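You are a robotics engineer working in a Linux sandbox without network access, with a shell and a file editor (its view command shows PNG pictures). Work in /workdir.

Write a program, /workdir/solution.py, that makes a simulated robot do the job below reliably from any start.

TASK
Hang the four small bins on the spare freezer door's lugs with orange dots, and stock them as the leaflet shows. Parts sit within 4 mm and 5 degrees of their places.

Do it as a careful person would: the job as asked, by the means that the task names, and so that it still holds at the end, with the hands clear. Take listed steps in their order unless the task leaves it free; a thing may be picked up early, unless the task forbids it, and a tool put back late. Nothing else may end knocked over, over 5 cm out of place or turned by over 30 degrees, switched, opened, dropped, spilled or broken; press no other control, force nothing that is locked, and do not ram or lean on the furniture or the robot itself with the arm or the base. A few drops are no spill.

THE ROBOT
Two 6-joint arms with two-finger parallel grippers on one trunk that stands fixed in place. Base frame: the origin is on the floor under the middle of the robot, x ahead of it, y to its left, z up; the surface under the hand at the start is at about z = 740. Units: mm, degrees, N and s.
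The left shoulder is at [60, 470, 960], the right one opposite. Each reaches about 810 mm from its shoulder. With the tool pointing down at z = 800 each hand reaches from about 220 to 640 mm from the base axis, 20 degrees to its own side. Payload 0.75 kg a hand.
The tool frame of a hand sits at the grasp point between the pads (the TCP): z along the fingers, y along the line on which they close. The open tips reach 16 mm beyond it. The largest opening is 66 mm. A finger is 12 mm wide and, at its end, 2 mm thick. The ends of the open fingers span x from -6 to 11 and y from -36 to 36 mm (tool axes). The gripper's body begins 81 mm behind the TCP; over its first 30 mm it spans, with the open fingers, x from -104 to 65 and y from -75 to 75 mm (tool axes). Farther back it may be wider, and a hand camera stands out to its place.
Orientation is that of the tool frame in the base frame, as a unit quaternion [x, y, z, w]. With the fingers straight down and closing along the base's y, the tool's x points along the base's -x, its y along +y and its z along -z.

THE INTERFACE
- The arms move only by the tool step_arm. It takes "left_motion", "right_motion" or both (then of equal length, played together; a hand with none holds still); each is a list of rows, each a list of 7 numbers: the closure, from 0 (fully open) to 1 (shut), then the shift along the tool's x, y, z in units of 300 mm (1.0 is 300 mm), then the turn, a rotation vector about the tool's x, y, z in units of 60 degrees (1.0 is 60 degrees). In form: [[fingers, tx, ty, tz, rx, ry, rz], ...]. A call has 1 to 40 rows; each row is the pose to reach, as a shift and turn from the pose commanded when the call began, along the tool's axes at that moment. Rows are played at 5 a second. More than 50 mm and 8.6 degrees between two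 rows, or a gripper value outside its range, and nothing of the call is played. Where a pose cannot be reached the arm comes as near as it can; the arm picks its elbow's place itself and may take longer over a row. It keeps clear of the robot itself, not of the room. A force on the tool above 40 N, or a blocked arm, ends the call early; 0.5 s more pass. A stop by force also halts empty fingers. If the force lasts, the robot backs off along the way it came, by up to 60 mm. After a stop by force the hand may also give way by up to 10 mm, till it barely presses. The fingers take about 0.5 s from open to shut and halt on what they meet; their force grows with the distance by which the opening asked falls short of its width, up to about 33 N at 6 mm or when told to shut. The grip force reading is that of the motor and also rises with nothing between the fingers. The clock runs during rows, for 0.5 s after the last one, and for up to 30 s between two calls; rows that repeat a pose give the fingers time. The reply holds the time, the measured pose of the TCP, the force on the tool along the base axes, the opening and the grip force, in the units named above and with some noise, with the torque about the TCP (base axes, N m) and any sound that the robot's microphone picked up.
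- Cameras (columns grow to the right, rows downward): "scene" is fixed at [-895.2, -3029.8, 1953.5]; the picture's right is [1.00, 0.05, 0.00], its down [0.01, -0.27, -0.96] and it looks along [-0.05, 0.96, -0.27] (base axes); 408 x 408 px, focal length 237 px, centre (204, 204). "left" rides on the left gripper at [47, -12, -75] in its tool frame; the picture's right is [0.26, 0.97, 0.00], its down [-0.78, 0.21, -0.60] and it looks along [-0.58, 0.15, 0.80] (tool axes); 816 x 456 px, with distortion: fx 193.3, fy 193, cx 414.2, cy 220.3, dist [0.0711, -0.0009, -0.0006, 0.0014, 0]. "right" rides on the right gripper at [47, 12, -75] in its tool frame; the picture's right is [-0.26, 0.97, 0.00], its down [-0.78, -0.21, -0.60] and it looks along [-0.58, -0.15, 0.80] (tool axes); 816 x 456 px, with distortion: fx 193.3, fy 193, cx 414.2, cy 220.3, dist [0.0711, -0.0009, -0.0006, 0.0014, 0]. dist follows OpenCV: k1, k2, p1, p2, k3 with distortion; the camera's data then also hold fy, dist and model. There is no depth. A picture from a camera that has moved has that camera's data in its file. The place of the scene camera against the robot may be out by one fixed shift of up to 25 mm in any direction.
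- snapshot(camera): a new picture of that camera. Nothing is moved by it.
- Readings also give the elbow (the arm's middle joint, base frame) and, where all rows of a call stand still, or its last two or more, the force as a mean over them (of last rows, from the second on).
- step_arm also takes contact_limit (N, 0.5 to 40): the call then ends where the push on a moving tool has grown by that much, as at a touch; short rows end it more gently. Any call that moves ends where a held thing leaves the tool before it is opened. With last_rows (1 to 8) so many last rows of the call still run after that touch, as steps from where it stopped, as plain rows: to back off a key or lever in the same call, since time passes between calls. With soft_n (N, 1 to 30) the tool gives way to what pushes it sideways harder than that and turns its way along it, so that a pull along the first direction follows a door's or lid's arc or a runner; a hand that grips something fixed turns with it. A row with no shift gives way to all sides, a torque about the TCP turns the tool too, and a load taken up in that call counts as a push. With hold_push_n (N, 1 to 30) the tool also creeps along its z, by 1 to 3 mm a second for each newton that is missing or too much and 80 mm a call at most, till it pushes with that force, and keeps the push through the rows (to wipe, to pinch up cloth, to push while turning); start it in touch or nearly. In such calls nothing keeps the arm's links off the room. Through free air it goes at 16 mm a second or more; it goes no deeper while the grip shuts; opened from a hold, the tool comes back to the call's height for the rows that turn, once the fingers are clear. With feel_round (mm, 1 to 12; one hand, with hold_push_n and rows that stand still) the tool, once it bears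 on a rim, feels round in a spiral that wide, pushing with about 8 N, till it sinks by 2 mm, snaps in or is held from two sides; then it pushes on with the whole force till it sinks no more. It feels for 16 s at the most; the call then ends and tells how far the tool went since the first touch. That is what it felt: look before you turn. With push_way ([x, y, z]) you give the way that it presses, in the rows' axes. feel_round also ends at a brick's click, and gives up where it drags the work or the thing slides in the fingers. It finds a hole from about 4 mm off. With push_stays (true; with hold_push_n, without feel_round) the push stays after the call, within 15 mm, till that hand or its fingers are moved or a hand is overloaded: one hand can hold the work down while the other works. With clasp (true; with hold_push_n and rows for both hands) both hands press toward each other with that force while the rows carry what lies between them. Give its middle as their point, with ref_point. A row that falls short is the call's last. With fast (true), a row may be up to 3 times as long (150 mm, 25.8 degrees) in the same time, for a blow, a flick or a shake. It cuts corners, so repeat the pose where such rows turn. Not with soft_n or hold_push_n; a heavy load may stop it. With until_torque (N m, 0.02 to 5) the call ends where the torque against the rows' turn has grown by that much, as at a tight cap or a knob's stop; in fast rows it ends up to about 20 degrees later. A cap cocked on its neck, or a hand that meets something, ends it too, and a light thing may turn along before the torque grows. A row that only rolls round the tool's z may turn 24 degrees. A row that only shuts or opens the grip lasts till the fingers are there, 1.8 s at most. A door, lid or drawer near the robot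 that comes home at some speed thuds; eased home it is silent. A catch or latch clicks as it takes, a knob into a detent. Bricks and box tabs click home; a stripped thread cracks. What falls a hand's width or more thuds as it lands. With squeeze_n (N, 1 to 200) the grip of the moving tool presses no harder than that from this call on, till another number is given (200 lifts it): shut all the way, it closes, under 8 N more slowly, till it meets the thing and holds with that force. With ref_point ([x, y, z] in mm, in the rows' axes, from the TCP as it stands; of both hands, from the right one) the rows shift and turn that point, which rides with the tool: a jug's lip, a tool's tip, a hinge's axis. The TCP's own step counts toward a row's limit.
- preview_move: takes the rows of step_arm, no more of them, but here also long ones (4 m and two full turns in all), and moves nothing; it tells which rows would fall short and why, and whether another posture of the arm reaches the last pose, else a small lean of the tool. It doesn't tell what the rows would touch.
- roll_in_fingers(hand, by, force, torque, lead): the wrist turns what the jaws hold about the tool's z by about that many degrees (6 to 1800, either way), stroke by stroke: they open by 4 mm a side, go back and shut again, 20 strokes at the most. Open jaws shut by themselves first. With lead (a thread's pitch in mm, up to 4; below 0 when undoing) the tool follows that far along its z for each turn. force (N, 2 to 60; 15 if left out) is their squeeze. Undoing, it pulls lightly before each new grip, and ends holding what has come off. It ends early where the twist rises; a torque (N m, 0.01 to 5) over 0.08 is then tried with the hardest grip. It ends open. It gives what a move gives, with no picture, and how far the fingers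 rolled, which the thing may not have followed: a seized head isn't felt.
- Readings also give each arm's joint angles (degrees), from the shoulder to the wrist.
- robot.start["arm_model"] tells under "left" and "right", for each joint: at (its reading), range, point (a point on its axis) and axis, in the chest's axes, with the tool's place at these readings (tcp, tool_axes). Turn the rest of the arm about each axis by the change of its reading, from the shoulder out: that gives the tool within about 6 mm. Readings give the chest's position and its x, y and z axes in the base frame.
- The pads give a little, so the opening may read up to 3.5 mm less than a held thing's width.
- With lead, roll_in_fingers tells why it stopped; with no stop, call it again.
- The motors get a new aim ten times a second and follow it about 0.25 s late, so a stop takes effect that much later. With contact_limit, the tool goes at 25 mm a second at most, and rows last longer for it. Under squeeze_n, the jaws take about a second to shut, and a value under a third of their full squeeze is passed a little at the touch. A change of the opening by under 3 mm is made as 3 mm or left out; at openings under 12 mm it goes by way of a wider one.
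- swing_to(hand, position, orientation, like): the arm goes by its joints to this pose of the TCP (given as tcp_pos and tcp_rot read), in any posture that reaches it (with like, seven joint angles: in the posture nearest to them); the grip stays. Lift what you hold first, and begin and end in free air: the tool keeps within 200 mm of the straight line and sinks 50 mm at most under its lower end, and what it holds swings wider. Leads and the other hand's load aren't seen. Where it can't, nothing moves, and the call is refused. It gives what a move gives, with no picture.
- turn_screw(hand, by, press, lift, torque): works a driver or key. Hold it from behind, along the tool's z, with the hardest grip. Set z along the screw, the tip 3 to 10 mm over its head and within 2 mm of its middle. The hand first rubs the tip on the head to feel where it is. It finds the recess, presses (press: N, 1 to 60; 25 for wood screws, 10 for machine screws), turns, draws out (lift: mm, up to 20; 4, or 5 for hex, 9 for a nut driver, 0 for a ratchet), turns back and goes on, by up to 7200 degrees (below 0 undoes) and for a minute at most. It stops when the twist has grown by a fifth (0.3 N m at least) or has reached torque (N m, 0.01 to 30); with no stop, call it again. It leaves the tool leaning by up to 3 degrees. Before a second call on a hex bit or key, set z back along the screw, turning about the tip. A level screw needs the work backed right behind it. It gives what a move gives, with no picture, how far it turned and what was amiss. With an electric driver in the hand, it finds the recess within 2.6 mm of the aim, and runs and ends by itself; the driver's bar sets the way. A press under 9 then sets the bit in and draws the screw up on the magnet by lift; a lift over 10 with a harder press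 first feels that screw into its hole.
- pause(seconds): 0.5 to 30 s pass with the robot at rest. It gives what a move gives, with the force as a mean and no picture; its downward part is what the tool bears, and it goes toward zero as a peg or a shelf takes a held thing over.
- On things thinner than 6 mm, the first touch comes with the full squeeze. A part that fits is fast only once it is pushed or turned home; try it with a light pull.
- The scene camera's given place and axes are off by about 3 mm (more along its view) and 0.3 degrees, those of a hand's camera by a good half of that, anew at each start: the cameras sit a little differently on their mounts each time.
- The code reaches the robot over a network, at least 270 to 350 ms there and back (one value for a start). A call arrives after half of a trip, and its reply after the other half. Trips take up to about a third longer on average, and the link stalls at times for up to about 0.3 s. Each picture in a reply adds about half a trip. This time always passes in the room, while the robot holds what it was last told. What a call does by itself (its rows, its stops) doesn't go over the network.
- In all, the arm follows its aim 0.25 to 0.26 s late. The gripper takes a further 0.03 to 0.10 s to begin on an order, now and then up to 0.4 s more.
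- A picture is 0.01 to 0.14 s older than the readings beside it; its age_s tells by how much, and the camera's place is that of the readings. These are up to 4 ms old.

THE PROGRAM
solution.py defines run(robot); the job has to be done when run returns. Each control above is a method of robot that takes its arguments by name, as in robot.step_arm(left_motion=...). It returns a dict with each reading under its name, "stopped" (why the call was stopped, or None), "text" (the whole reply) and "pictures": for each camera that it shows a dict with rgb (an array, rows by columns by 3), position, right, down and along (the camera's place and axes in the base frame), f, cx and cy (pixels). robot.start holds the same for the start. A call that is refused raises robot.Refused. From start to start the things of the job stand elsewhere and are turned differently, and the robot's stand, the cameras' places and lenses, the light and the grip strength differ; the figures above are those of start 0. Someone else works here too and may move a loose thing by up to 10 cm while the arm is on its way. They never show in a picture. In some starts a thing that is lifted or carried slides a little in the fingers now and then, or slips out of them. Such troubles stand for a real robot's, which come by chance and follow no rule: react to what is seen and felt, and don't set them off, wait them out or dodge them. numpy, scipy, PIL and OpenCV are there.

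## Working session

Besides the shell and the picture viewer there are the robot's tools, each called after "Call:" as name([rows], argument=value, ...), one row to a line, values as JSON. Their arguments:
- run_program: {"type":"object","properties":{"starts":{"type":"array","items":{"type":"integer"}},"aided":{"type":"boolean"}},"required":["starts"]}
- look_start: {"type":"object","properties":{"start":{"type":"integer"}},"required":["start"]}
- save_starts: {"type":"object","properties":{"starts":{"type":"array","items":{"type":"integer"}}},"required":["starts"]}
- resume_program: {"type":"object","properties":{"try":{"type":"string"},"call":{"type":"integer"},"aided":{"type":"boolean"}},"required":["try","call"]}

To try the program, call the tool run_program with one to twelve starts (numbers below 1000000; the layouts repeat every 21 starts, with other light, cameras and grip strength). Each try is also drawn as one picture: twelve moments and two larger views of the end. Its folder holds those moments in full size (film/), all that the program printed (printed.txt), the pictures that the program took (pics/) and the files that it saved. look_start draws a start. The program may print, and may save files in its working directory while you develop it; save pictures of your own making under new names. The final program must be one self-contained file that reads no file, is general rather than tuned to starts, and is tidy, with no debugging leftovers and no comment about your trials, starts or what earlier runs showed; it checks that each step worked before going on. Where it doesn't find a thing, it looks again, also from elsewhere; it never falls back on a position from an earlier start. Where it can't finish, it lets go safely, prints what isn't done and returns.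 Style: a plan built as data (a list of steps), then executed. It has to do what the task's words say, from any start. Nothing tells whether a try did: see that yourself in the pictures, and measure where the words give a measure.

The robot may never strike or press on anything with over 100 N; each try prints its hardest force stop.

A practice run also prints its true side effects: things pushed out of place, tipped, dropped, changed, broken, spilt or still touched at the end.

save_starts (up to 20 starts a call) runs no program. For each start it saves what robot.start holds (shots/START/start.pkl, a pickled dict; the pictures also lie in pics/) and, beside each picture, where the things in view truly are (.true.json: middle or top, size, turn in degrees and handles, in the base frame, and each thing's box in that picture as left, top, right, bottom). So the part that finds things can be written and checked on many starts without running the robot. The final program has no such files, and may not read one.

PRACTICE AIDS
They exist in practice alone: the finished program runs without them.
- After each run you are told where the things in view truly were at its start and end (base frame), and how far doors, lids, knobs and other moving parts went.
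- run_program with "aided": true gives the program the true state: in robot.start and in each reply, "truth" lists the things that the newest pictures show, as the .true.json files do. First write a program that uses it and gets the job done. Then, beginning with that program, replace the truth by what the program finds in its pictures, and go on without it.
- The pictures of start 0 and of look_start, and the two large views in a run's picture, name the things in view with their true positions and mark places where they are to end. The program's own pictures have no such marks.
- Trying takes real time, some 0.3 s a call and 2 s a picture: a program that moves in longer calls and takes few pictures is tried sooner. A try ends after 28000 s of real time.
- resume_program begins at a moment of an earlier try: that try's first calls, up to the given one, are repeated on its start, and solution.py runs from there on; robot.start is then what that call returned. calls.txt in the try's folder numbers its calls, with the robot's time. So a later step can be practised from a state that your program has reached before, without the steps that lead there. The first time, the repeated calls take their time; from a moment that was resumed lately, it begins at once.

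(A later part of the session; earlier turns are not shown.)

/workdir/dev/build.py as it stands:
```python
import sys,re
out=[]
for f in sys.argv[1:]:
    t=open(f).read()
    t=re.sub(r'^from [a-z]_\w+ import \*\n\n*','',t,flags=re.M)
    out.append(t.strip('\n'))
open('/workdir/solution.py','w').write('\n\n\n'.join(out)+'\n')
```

```bash
cd /workdir; ls; ls src dev; wc -l src/*.py; cat dev/mk.sh; cat src/a_geo.py src/b_solid.py src/c_shape.py
```

```text
dev
pics
runs
shots
solution.py
src
start0
dev:
a_geo_old.py
arm0.py
ba1.py
ba2.py
base.py
build.py
cal8.pkl
cal9.pkl
calv.pkl
cam.py
d9.py
e1.py
e2.py
e3.py
e4.py
ex1.py
ex10.py
ex11.py
ex12.py
ex2.py
ex3.py
ex4.py
ex5.py
ex6.py
ex7.py
ex8.py
ex9.py
f1.pkl
f1.py
f2.py
fake.py
fing.py
g1.py
g2.py
k1.pkl
k1.py
k2.pkl
k2.py
k3.py
k4.py
k5.py
k6.py
kin.py
leaf.py
leaf2.py
mk.sh
mont.py
mv.py
o1.txt
o2.txt
p1.py
p2.py
p4.py
p5.py
poses1.pkl
q.py
q2.py
recal.py
rect1.py
rv.py
spy.py
t1.py
t10.py
t11.py
t12.py
t2.py
t3.py
t4.py
t5.py
t6.py
t7.py
t8.py
t9.py
truepose.py
z1.py
z2.py
z3.py
z4.py
z5.py

src:
a_geo.py
b_solid.py
c_shape.py
d_view.py
e_cal.py
f_fit.py
g_arm.py
h_grasp.py
i_job.py
  121 src/a_geo.py
  105 src/b_solid.py
  127 src/c_shape.py
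  138 src/d_view.py
  131 src/e_cal.py
  112 src/f_fit.py
  278 src/g_arm.py
   85 src/h_grasp.py
  366 src/i_job.py
 1463 total
#!/bin/bash
cd /workdir/src; python3 ../dev/build.py $(ls [a-y]_*.py) $(for f in "$@"; do echo ../dev/$f; done); python3 -c "import ast;ast.parse(open('/workdir/solution.py').read())"
import collections
import copy
import functools
import itertools

import cv2
import numpy as np
from scipy.optimize import least_squares
from scipy.sparse.csgraph import dijkstra
from scipy.spatial import ConvexHull
from scipy.spatial.transform import Rotation

inv = np.linalg.inv
norm = np.linalg.norm


class Trouble(Exception):
    """A step did not work."""


# ---------------------------------------------------------------- geometry

def shift(*xyz):
    """Pose that only moves, by x, y, z."""
    pose = np.eye(4)
    pose[:3, 3] = np.ravel(xyz)
    return pose


def turn(axis, degrees):
    """Pose (or poses) that only turns about the axis 'x', 'y' or 'z'."""
    k = "xyz".index(axis)
    i, j = (k + 1) % 3, (k + 2) % 3
    cos, sin = np.cos(np.radians(degrees)), np.sin(np.radians(degrees))
    pose = np.zeros(np.shape(degrees) + (4, 4))
    pose[..., k, k] = pose[..., 3, 3] = 1
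    pose[..., i, i], pose[..., i, j], pose[..., j, i], pose[..., j, j] = cos, -sin, sin, cos
    return pose


def twist(six):
    """Pose from a shift in mm and a rotation vector in degrees."""
    pose = shift(six[:3])
    pose[:3, :3] = cv2.Rodrigues(np.radians(np.asarray(six[3:6], float)))[0]
    return pose


def untwist(pose):
    return np.r_[pose[:3, 3], Rotation.from_matrix(pose[:3, :3]).as_rotvec(degrees=True)]


def apply(pose, points):
    """Points carried by a pose, or by each of several poses."""
    moved = np.asarray(points, float) @ np.swapaxes(pose[..., :3, :3], -1, -2)
    return moved + (pose[:3, 3] if pose.ndim == 2 else pose[:, None, :3, 3])


def unit(vectors):
    return vectors / np.maximum(norm(vectors, axis=-1, keepdims=True), 1e-9)


def ramp(value, low, high):
    return np.clip((value - low) / (high - low), 0, 1)


def aim(position, heading, pitch, roll=0.0):
    """Tool pose; pitch 0 points down, pitch 90 points level along the heading."""
    return shift(position) @ turn("z", heading) @ turn("y", 180 - pitch) @ turn("z", roll)


def heading_of(pose):
    return np.degrees(np.arctan2(pose[1, 0], pose[0, 0]))


def tilt_of(pose):
    return np.degrees(np.arccos(np.clip(pose[2, 2], -1, 1)))


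# -------------------------------------------------------------- kinematics

SHOULDER = {"left": np.array([60.0, 470, 960]), "right": np.array([60.0, -470, 960])}
MIRROR = {"left": -1, "right": 1}
JOINT_AXES = "zyyzyz"
LINKS = [shift(link) for link in
         [(0, 0, 0), (0, 0, 0), (60, 0, 300), (0, 0, 200), (0, 0, 100), (0, 0, 0)]]
WRIST_TO_TCP = 199.5
JOINT_LOW = np.array([-165, -98, 22, -168, 12, -168])
JOINT_HIGH = np.array([165, 66, 170, 168, 120, 168])


def chain(hand, joints):
    """Frames of the six joints and of the tool, for one or several sets of joint angles."""
    pose, frames = shift(SHOULDER[hand]), []
    for axis, link, angle in zip(JOINT_AXES, LINKS, np.transpose(joints)):
        pose = pose @ link @ turn(axis, angle * MIRROR[hand] if axis == "z" else angle)
        frames.append(pose)
    return frames + [pose @ shift(0, 0, WRIST_TO_TCP)]


def forward(hand, joints):
    return chain(hand, joints)[-1]


def inverse(hand, pose):
    """Joint angles for one or several tool poses, elbow up and wrist unflipped; NaN if out of reach."""
    x, y, z = np.moveaxis(pose[..., :3, 3] - WRIST_TO_TCP * pose[..., :3, 2] - SHOULDER[hand], -1, 0)
    upper, fore, knee = np.hypot(60, 300), 300.0, np.arctan2(60, 300)
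    cosine = (x * x + y * y + z * z - upper ** 2 - fore ** 2) / (2 * upper * fore)
    bend = np.arccos(np.where(abs(cosine) > 1, np.nan, cosine))
    yaw = np.arctan2(y, x)
    lean = np.arctan2(np.hypot(x, y), z) - knee - np.arctan2(fore * np.sin(bend), upper + fore * np.cos(bend))
    rest = turn("y", -np.degrees(lean + bend + knee)) @ turn("z", -np.degrees(yaw)) @ pose
    side = MIRROR[hand]
    return np.degrees(np.stack([side * yaw, lean, bend + knee, side * np.arctan2(rest[..., 1, 2], rest[..., 0, 2]),
                                np.arccos(np.clip(rest[..., 2, 2], -1, 1)),
                                side * np.arctan2(rest[..., 2, 1], -rest[..., 2, 0])], axis=-1))


def joint_room(joints):
    """Degrees left to the nearest joint limit; negative beyond one."""
    return np.nan_to_num(np.minimum(joints - JOINT_LOW, JOINT_HIGH - joints).min(axis=-1), nan=-99.0)
from a_geo import *

# ------------------------------------------------------------------ solids


def spaced(a, b, spacing, ends=False):
    """Points along a line."""
    count = max(1, round(norm(np.subtract(b, a)) / spacing))
    shares = np.linspace(0, 1, count + 1) if ends else (np.arange(count) + 0.5) / count
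    return np.asarray(a) + shares[:, None] * np.subtract(b, a)


class Solid:
    """Convex body round the given corners."""

    def __init__(self, corners):
        self.hull = ConvexHull(np.asarray(corners, float))
        self.corners = self.hull.points[self.hull.vertices]
        self.planes = np.unique(self.hull.equations.round(5), axis=0)

    def moved(self, pose):
        other = object.__new__(Solid)
        other.corners, other.planes = apply(pose, self.corners), self.planes @ inv(pose)
        return other

    def edges(self):
        """Both ends and both face normals of each edge."""
        normals = self.hull.equations[:, :3]
        for face, neighbours in enumerate(self.hull.neighbors):
            for k, other in enumerate(neighbours):
                if other > face and normals[face] @ normals[other] < 0.9999:
                    a, b = self.hull.points[np.delete(self.hull.simplices[face], k)]
                    yield a, b, normals[face], normals[other]

    def skin(self, spacing):
        """Points all over the surface."""
        points = [self.corners] + [spaced(a, b, spacing) for a, b, _, _ in self.edges()]
        for a, b, c in self.hull.points[self.hull.simplices]:
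            count = int(max(norm(b - a), norm(c - a)) / spacing) + 1
            points += [spaced(a + (b - a) * s, a + (c - a) * s, spacing)
                       for s in np.linspace(0, 1, count + 1)[1:]]
        points = np.vstack(points)
        return points[np.unique((points / (0.7 * spacing)).round(), axis=0, return_index=True)[1]]

    def gap(self, points):
        """Distance of the points from the solid (never too large); negative inside."""
        return (points @ self.planes[:, :3].T + self.planes[:, 3]).max(axis=-1)

    def hides(self, eye, points, margin=0.0):
        """Which points lie behind the solid, grown by the margin, as seen from the eye."""
        start = self.planes[:, :3] @ eye + self.planes[:, 3] - margin
        rate = (points - eye) @ self.planes[:, :3].T + 1e-9
        share = -start / rate
        enter = np.where(rate < 0, share, 0).max(axis=-1)
        return np.maximum(enter, 0) < np.where(rate > 0, share, 1).min(axis=-1).clip(max=1)


def block(x, y, z):
    """Box between the given pairs of bounds."""
    return Solid(list(itertools.product(x, y, z)))


def rod(a, b, radius, sides=12):
    """Prism round the line from a to b."""
    across = np.linalg.svd([np.subtract(b, a)])[2][1:]
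    angles = np.arange(sides) * 2 * np.pi / sides
    ring = radius * np.c_[np.cos(angles), np.sin(angles)] @ across
    return Solid(np.vstack([ring + a, ring + b]))


def least_gap(points, solids, far=60.0):
    """Smallest distance between the points and the solids, up to far."""
    points = points.reshape(-1, 3)
    low, high = points.min(axis=0), points.max(axis=0)
    for solid in solids:
        start, end = solid.corners.min(axis=0) - max(far, 0), solid.corners.max(axis=0) + max(far, 0)
        if (start < high).all() and (end > low).all():
            near = points[((points > start) & (points < end)).all(axis=1)]
            if len(near):
                far = min(far, solid.gap(near).min())
    return far


# The hand, in the tool's frame. A finger's y counts outward from the inner face of its tip.
FULL_OPENING = 66.0
FINGER = [Solid([(x, y, z) for x, ys, z in [(-2, (0, 2.5), 16), (9, (0, 2.5), 16), (18, (4.5, 20.5), -39),
                                            (-16, (4.5,), -39), (-23, (25.5,), -46),
                                            (-22, (6.5, 26), -60), (19, (6.5, 25), -60)] for y in ys]),
          Solid([(x, y, z) for xs, z in [((0, 18), -41), ((0, 25), -49), ((-22, 25), -57),
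                                         ((-22, 19), -81)] for x in xs for y in (6.5, 25)])]
PALM = [block((-30, 30), (-75, 75), (-111, -81)), block((30, 66), (-34, 34), (-110, -68)),
        block((-104, -30), (-24, 24), (-145, -88)), block((-38, 38), (-36, 36), (-225, -111))]
PADS = (3.5, 0, 9)    # where the fingers bear on a thing
FINGER_SKIN = np.vstack([FINGER[0].skin(8), FINGER[1].skin(16)])
PALM_SKIN = np.vstack([part.skin(17) for part in PALM])
FOREARM_SKIN = rod((0, 0, 0), (0, 0, 100), 40, 6).skin(35)


def finger_poses(opening):
    return [shift(0, side * opening / 2, 0) @ np.diag([1.0, side, 1, 1]) for side in (1, -1)]


@functools.lru_cache(64)
def hand_skin(opening):
    return np.vstack([apply(pose, FINGER_SKIN) for pose in finger_poses(opening)] + [PALM_SKIN])
from b_solid import *

# ------------------------------------------------------------------ things

BLUE, ORANGE, YELLOW, GREEN, PURPLE, GREY = range(6)


def edge_marks(solid, tint, along=None):
    """Marks on a solid's edges: point, direction, two face normals, outward way and tint."""
    return [np.r_[point, unit(b - a), first, second, first + second, tint]
            for a, b, first, second in solid.edges()
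            if along is None or abs(unit(b - a) @ unit(along)) > 0.99
            for point in spaced(a, b, 4)]


def print_marks(a, b, normal, outward, tint):
    """Marks on the border of a colour printed on a face."""
    return [np.r_[point, unit(np.subtract(b, a)), normal, 0, 0, 0, outward, tint]
            for point in spaced(a, b, 4)]


def patches(xs, ys, zs, normal, tint, sign=1):
    """Spots of known colour: point, normal, tint, and whether they have it (1) or lack it (-1)."""
    return [np.r_[point, normal, tint, sign] for point in itertools.product(xs, ys, zs)]


class Shape:
    """A kind of thing. Its origin is under its middle; x points into the door when in place."""

    def __init__(self, name, size, tint, heart, symmetry, solids, marks, coat, squeeze, give=0.0):
        self.name, self.size, self.tint, self.symmetry = name, np.array(size, float), tint, symmetry
        self.solids, self.marks, self.coat = solids, np.array(marks), np.array(coat)
        self.heart = heart    # a point that shows the tint from most sides
        self.skin = np.vstack([solid.skin(14) for solid in solids])
        self.middle = shift(0, 0, size[2] / 2)
        self.squeeze = squeeze    # the grip (N) that it bears, which makes it thinner by give (mm)
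        self.gripped = copy.copy(self)
        self.gripped.marks = self.marks * np.r_[1 - give / size[0], np.ones(15)]

    def apart(self, a, b):
        """How far two poses of this shape differ: the larger of mm between the middles, and degrees."""
        move = inv(a @ self.middle) @ b @ self.middle
        period = self.symmetry or 1e-3
        return max(norm(move[:3, 3]), tilt_of(move), abs((heading_of(move) + period / 2) % period - period / 2))


def bin_shape():
    corner = [(-30.5 - 8.3 * np.sin(a), 79 + 8.3 * np.cos(a), 56.7) for a in np.linspace(0, np.pi / 2, 4)]
    half = np.array([(-11, 87.3, 56.7)] + corner)
    rim = np.vstack([half, half[::-1] * [1, -1, 1]])
    marks, coat = [], []
    for a, b in zip(rim, rim[1:]):
        marks += edge_marks(rod(a, b, 3), BLUE, along=b - a)
        coat += [np.r_[point, 0, 0, 0, BLUE, 1] for point in spaced(a, b, 12) if norm(b - a) > 8]
    walls = [block((-40, 42), (-88, 88), (0, 3)), block((-42, -36), (-90, 90), (0, 60)),
             block((39, 42), (-88, 88), (0, 60))]
    for side in (1, -1):
        ys = (side * 88, side * 96.5)
        marks += edge_marks(block((5, 30), ys, (49, 54)), BLUE)
        marks += edge_marks(block((23, 30), ys, (37, 49)), BLUE, along=np.array([0, 0, 1]))
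        coat += patches((9, 17, 26), [side * 92], [52], (0, 0, 0), BLUE)
        coat += patches((-3, 37), [side * 87], [56.7], (0, 0, 0), BLUE, -1)
        walls += [block((-40, 42), (side * 85, side * 88), (0, 60)), block((5, 30), ys, (49, 54))]
    coat += patches((-52, -25), (-60, -20, 20, 60), [56.7], (0, 0, 0), BLUE, -1)
    return Shape("bin", (84, 193, 60), BLUE, (-38.8, 0, 56.7), 360, walls, marks, coat, 200)


def can_shape():
    label = rod((0, 0, 37), (0, 0, 87.3), 26, 40)
    marks, coat = edge_marks(label, ORANGE, along=np.array([0, 0, 1])), []
    for a, b, first, second in label.edges():
        if abs(a[2] - b[2]) < 1:
            side, cap = sorted((first, second), key=lambda normal: abs(normal[2]))
            marks += print_marks(a, b, side, cap, ORANGE)
            if cap[2] > 0:
                marks += print_marks(*(np.array([a, b]) * [0.965, 0.965, 0] + [0, 0, 97.8]), cap, side, GREY)
    for angle in np.radians(np.arange(0, 360, 30)):
        x, y = np.cos(angle), np.sin(angle)
        coat += patches([26 * x], [26 * y], (46, 74, 82), (x, y, 0), ORANGE)
        coat += patches([18 * x], [18 * y], [98], (0, 0, 1), ORANGE, -1)
    body = rod((0, 0, 0), (0, 0, 98), 26.3, 16)
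    return Shape("can", (52, 52, 98), ORANGE, (0, 0, 62), 0, [body], marks, coat, 24)


def pack_shape(name, size, tint, band=None):
    x, y, z = size[0] / 2, size[1] / 2, size[2]
    body = block((-x, x), (-y, y), (0, z))
    xs, ys = np.linspace(4 - x, x - 4, 3), np.linspace(4 - y, y - 4, 6)
    marks = edge_marks(block((0.35 - x, x - 0.35), (0.35 - y, y - 0.35), (1, z - 0.8)), tint)
    coat = patches(xs, ys, [z], (0, 0, 1), tint)
    for side in (1, -1):
        coat += patches(xs, [side * y], (25, z - 35, z - 8), (0, side, 0), tint)
        if band:
            coat += patches([side * x], ys, (20, band - 8), (side, 0, 0), tint)
            coat += patches([side * x], ys[[0, -1]], (band + 4, z - 4), (side, 0, 0), GREEN)
            for height, way in ((band, -1), (z - 0.9, 1)):
                marks += print_marks((side * x, -y, height), (side * x, y, height), (side, 0, 0),
                                     (-0.01 * side, 0, way), GREEN)
        else:
            coat += patches([side * x], ys, [z - 5], (side, 0, 0), tint)
    return Shape(name, size, tint, (0, 0, 50), 180, [body], marks, coat, 15, 2.0)


BIN, CAN = bin_shape(), can_shape()
CARTON = pack_shape("carton", (42, 76, 92), YELLOW, band=64.3)
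BOX = pack_shape("box", (46, 158, 98), PURPLE)

# The door, in its own frame (see DOT_SITES).
LUG_HEIGHTS = 95.0 + 45.0 * np.arange(8)
DOOR = ([block((44, 90), (-240, 240), (0, 482)), block((14, 44), (-224, 224), (458, 482)),
         block((30, 44), (-224, 224), (0, 50))]
        + [block((0, 44), ys, (0, 482)) for ys in ((-224, -206), (-9, 9), (206, 224))]
        + [block((-56, 174), ys, (0, 24)) for ys in ((-216, -170), (170, 216))]
        + [block((10, 23), ys, (z - 5, z + 5)) for z in LUG_HEIGHTS
           for ys in ((-206, -197.5), (-17.5, 17.5), (197.5, 206))])


class Thing:
    """One bin, can, carton or box, and where it was last seen."""

    def __init__(self, shape, pose):
        self.shape, self.pose = shape, pose
        self.step = None    # the step that has put it on the door

    @property
    def solids(self):
        return [solid.moved(self.pose) for solid in self.shape.solids]
```

```bash
cd /workdir; cat src/d_view.py src/e_cal.py
```

```text
from c_shape import *

# ---------------------------------------------------------------- pictures

CLEAR_ROWS = 420    # the hand's body hides the rows below


def eye_pose(picture):
    left, _, right = np.linalg.svd(np.c_[picture["right"], picture["down"], picture["along"]])
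    pose = shift(picture["position"])
    pose[:3, :3] = left @ right
    return pose


def sample(image, pixels):
    """Values of an image between its pixels."""
    grid = pixels.reshape(-1, 2).astype(np.float32)
    grid = np.pad(grid, ((0, -len(grid) % 512 or 512), (0, 0))).reshape(-1, 512, 2)
    values = cv2.remap(image, grid, None, cv2.INTER_LINEAR, borderMode=cv2.BORDER_REPLICATE)
    values = values.reshape((-1,) + image.shape[2:])[:pixels.size // 2]
    return values.reshape(pixels.shape[:-1] + image.shape[2:])


class View:
    """A picture of a hand camera, placed by the calibration of its arm."""

    def __init__(self, picture, calibration, opening):
        self.rgb, self.calibration, self.opening = picture["rgb"], calibration, opening
        self.focus = np.array([picture["f"], picture["fy"]])
        self.centre = np.array([picture["cx"], picture["cy"]]) - 0.5
        self.distortion = np.asarray(picture["dist"], float)
        self.joints = calibration.readings(picture)
        self.dots, self.whites = self.find_dots()

    @property
    def tool(self):
        return self.calibration.tool(self.joints)

    @property
    def pose(self):
        return self.calibration.camera(self.joints)

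    def pixels(self, local):
        """Pixels of points in the camera's frame; far outside for points it cannot see."""
        depth = np.maximum(local[..., 2], 1e-3)
        x, y = local[..., 0] / depth, local[..., 1] / depth
        k1, k2, p1, p2, _ = self.distortion
        r = np.minimum(x * x + y * y, 12)
        gain = 1 + r * (k1 + k2 * r)
        bent = np.stack([x * gain + 2 * p1 * x * y + p2 * (r + 2 * x * x),
                         y * gain + 2 * p2 * x * y + p1 * (r + 2 * y * y)], axis=-1)
        return np.clip(bent, -20, 20) * self.focus + self.centre

    def project(self, points):
        return self.pixels(apply(inv(self.pose), points))

    def rays(self, pixels):
        """Directions of pixels in the camera's frame."""
        bent = (pixels - self.centre) / self.focus
        straight = bent
        for _ in range(12):
            seen = (self.pixels(np.c_[straight, np.ones(len(bent))]) - self.centre) / self.focus
            straight = straight + 0.6 * (bent - seen)
        return unit(np.c_[straight, np.ones(len(bent))])

    def clear(self):
        """Image that is 1 where neither the fingers nor the hand's body are in the way."""
        height, width = self.rgb.shape[:2]
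        grid = np.stack(np.meshgrid(np.arange(1.5, width, 4), np.arange(1.5, height, 4)), axis=-1)
        eye = self.calibration.eye
        far = apply(eye, 300 * self.rays(grid.reshape(-1, 2)))
        hidden = np.any([part.moved(pose).hides(eye[:3, 3], far, 1.2)
                         for pose in finger_poses(self.opening) for part in FINGER], axis=0)
        clear = cv2.resize(1 - hidden.reshape(grid.shape[:2]).astype(np.float32), (width, height))
        clear[:2] = clear[CLEAR_ROWS:] = clear[:, :2] = clear[:, -2:] = 0
        return clear

    def image(self):
        """The picture with the door's white as 1."""
        return cv2.GaussianBlur((self.rgb / self.calibration.white).astype(np.float32), (0, 0), 0.7)

    def tints(self):
        """How well each pixel has each tint, from 0 to 1. Glare may hide blue or yellow."""
        light = self.image.max(axis=-1) + 0.06
        red, green, blue = np.moveaxis(self.image, -1, 0) / light
        glare = np.moveaxis(ramp(cv2.GaussianBlur(self.rgb.astype(np.float32), (0, 0), 0.7), 240, 250), -1, 0)
        tints = {
            BLUE: np.maximum(ramp(np.minimum(green, blue) - red, 0.06, 0.13) * ramp(light, 0.2, 0.35)
                             * ramp(blue - green, -0.06, 0), 0.5 * glare[1] * glare[2]),
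            ORANGE: ramp(red - green, 0.2, 0.3) * ramp(green - blue, 0.1, 0.2),
            YELLOW: np.maximum(ramp(2 * green - red - blue, 0.22, 0.4) * ramp(green - red, 0.12, 0.05),
                               0.5 * glare[0] * glare[1]),
            GREEN: ramp(green - red, 0, 0.12) * ramp(green - blue, 0.1, 0.2),
            PURPLE: ramp(np.minimum(red, blue) - green, 0.1, 0.22),
            GREY: ramp(abs(red - green) + abs(green - blue), 0.35, 0.2)}
        return [tints[tint].astype(np.float32) for tint in sorted(tints)]

    def tint(self, tints, pixels):
        """How well the pixels have their tints, one tint for each along the first axis."""
        values = np.zeros(pixels.shape[:-1])
        for tint in np.unique(tints):
            values[tints == tint] = sample(self.tints[int(tint)], pixels[tints == tint])
        return values

    def shows(self, points, solids=()):
        """Which points are in the picture, clear of the hand and in front of the solids."""
        seen, eye = sample(self.clear, self.project(points)) > 0.7, self.pose[:3, 3]
        for solid in solids:
            seen[seen] = ~solid.hides(eye, points[seen], 0.5)
        return seen

    def find_dots(self):
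        """Middles of the orange spots that lie on a pale ground, and the colours of that ground."""
        image = cv2.GaussianBlur(self.rgb[:CLEAR_ROWS].astype(np.float32), (0, 0), 0.6) + 1
        red, green, blue = np.moveaxis(image, -1, 0)
        orange = (red > 1.3 * green) & (red > 1.4 * blue) & (red > 30) & (green > 0.8 * blue)
        _, labels, boxes, _ = cv2.connectedComponentsWithStats(orange.astype(np.uint8))
        dots, whites = [], []
        for label, (x, y, wide, high, area) in enumerate(boxes):
            if not (max(3, 0.35 * wide * high) < area < 1500 and 4 < x < image.shape[1] - wide - 4
                    and 4 < y < CLEAR_ROWS - high - 4):
                continue
            window = np.s_[y - 4:y + high + 4, x - 4:x + wide + 4]
            spot = (labels[window] == label).astype(np.uint8)
            near, around = (cv2.dilate(spot, np.ones((size, size))) > 0 for size in (5, 7))
            ground = image[window][around & ~near]
            white = np.median(ground, axis=0)
            if white[2] < 0.7 * white[0] or (ground.max(axis=1) < 0.35 * white.max()).mean() > 0.02:
                continue
            strength = (image[window] / white) @ [1, -0.5, -0.5]
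            weights = ramp(strength / np.percentile(strength[spot > 0], 75), 0.15, 0.85) * near
            if weights.sum() > 1:
                dots.append([np.average(axis, weights=weights) for axis in np.mgrid[window][::-1]])
                whites.append(white)
        return np.reshape(dots, (-1, 2)), np.reshape(whites, (-1, 3))
from d_view import *

# ------------------------------------------------------------- calibration

# The door's frame: origin on the table under the middle rib's front, x into the door.
DOT_SIDES = np.array([(209.5, 4.7), (-4.7, -209.5)])    # left column, right column
DOT_SITES = np.array([[[(0, y, z) for y in sides] for z in LUG_HEIGHTS] for sides in DOT_SIDES])
TABLE = 740.0


class Calibration:
    """How an arm differs from its readings: joint zeros, shoulder pose and camera mount."""

    SPREAD = np.array([1.5, 0.4, 0.4, 4, 4, 4, 20, 20, 8, 0.3, 0.3, 2, 1.3, 1.3, 3.5, 0.15, 0.15, 0.15])

    def __init__(self, hand, tool, picture):
        self.hand, side = hand, MIRROR[hand]
        self.mount = shift(47.1, 12.5 * side, -75.2) @ turn("z", 90 + 14.85 * side) @ turn("x", -36.63)
        self.slip = picture["position"] - (tool @ self.mount)[:3, 3]    # of the pictures' data
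        self.white = np.ones(3)
        self.expected = np.zeros(18)
        self.adopt(self.expected)

    def adopt(self, values):
        self.values, self.zeros = values, values[:6]
        self.base = shift(SHOULDER[self.hand]) @ twist(values[6:12]) @ shift(-SHOULDER[self.hand])
        self.eye = self.mount @ twist(values[12:])

    def readings(self, picture):
        """The joint readings at which a picture was taken."""
        return inverse(self.hand, shift(-self.slip) @ eye_pose(picture) @ inv(self.mount))

    def frames(self, joints):
        return [self.base @ frame for frame in chain(self.hand, joints + self.zeros)]

    def tool(self, joints):
        return self.base @ forward(self.hand, joints + self.zeros)

    def camera(self, joints):
        return self.tool(joints) @ self.eye

    def joints(self, tool):
        """The readings at which the tool truly has this pose, or these poses."""
        return inverse(self.hand, inv(self.base) @ tool) - self.zeros

    def guesses(self, views, count=6):
        """Likely sets of values, each with the door's pose and the dots' levels that go with it."""
        joints = np.array([view.joints for view in views for _ in view.dots])
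        if len(joints) < 12:
            return []
        rays = np.vstack([view.rays(view.dots) for view in views])
        read = forward(self.hand, joints)
        places, found = np.arange(-60.0, 300, 6), []
        for wrist in itertools.product(np.linspace(-7.5, 7.5, 7), repeat=3):
            tools = forward(self.hand, joints + np.r_[0, 0, 0, wrist])
            offset = (read - tools)[:, :3, 3].mean(axis=0)
            eyes = tools @ self.mount
            starts, ways = eyes[:, :3, 3] + offset, np.einsum("nij,nj->ni", eyes[:, :3, :3], rays)
            for x in np.arange(570.0, 700, 28):
                hits = starts + ways * ((x - starts[:, 0]) / np.maximum(ways[:, 0], 0.05))[:, None]
                level = np.exp(-((hits[:, 2, None] - TABLE - LUG_HEIGHTS) / 14) ** 2)
                across = hits[:, 1] - places[:, None, None, None] - DOT_SIDES[..., None]
                votes = (np.exp(-(across / 14) ** 2) @ level).clip(max=len(views) / 2).swapaxes(2, 3)
                scores = np.sort(votes.sum(axis=3), axis=2)[..., -2:].sum(axis=(1, 2))
                best = scores.argmax()
                found.append((scores[best], np.r_[0, 0, 0, wrist, offset, np.zeros(9)],
                              shift(x, places[best], TABLE), best_levels(votes[best])))
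        return [guess[1:] for guess in sorted(found, key=lambda guess: -guess[0])[:count]]

    def refine(self, views, dots, tolerances):
        """Fit the values so that the dots (in the room) fall on their spots; return the matches."""
        pairs = []
        for tolerance in tolerances:
            pairs = [(view, dot, spot) for view in views for dot, spot in match(view, dots, tolerance)]
            if len(pairs) < 10:
                return []
            joints = np.array([view.joints for view, _, _ in pairs])
            points = dots[[dot for _, dot, _ in pairs]]
            spots = np.array([view.dots[spot] for view, _, spot in pairs])

            def misses(values):
                self.adopt(values)
                eyes = self.camera(joints)
                local = np.einsum("nji,nj->ni", eyes[:, :3, :3], points - eyes[:, :3, 3])
                miss = (views[0].pixels(local) - spots).ravel() / (0.1 + tolerance / 20)
                return np.r_[miss / (1 + (miss / 2) ** 2) ** 0.25,
                             (values - self.expected) / self.SPREAD]

            self.adopt(least_squares(misses, self.values, x_scale=self.SPREAD, max_nfev=12).x)
        self.white = np.median([view.whites[spot] for view, _, spot in pairs], axis=0)
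        return pairs

    def settle(self, views, door=None):
        """Calibrate on views of the door; return its pose and the two dotted levels a column."""
        results = []
        for values, seen, levels in self.guesses(views):
            pose = seen if door is None else door
            values[6:9] += pose[:3, 3] - seen[:3, 3]
            self.expected = np.r_[np.zeros(6), values[6:]]
            self.adopt(values)
            for tolerances in (18, 12, 7, 4), (7, 4, 2, 1):
                pairs = self.refine(views, dots_of(pose, levels), tolerances)
                sites = apply(pose, DOT_SITES.reshape(-1, 3))
                hits = [site for view in views for site, _ in match(view, sites, tolerances[-1])]
                levels = best_levels(np.bincount(hits, minlength=len(sites)).reshape(2, -1, 2))
            if len({dot for _, dot, _ in pairs}) >= 7:
                results.append((len(pairs), self.values, self.expected, self.white, pose, levels))
        if not results or max(result[0] for result in results) < 30:
            self.adopt(np.zeros(18))
            raise Trouble(f"the {self.hand} camera does not find the door's orange dots")
        _, values, self.expected, self.white, pose, levels = max(results, key=lambda result: result[0])
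        self.adopt(values)
        return pose, levels


def best_levels(votes):
    """The two levels of each column whose dots, on both sides, have the most votes."""
    return np.sort(np.argsort(np.sqrt(votes).sum(axis=2), axis=1)[:, -2:], axis=1)


def dots_of(door, levels):
    return apply(door, np.vstack([sites[rows] for sites, rows in zip(DOT_SITES, levels)]).reshape(-1, 3))


def match(view, dots, tolerance):
    """Index pairs of dots and the spots of a picture that lie within the tolerance of them."""
    if not len(view.dots):
        return []
    apart = norm(view.project(dots)[:, None] - view.dots, axis=2)
    return [(dot, spot) for dot, spot in enumerate(apart.argmin(axis=1))
            if apart[dot, spot] < tolerance and apart[:, spot].argmin() == dot]
```

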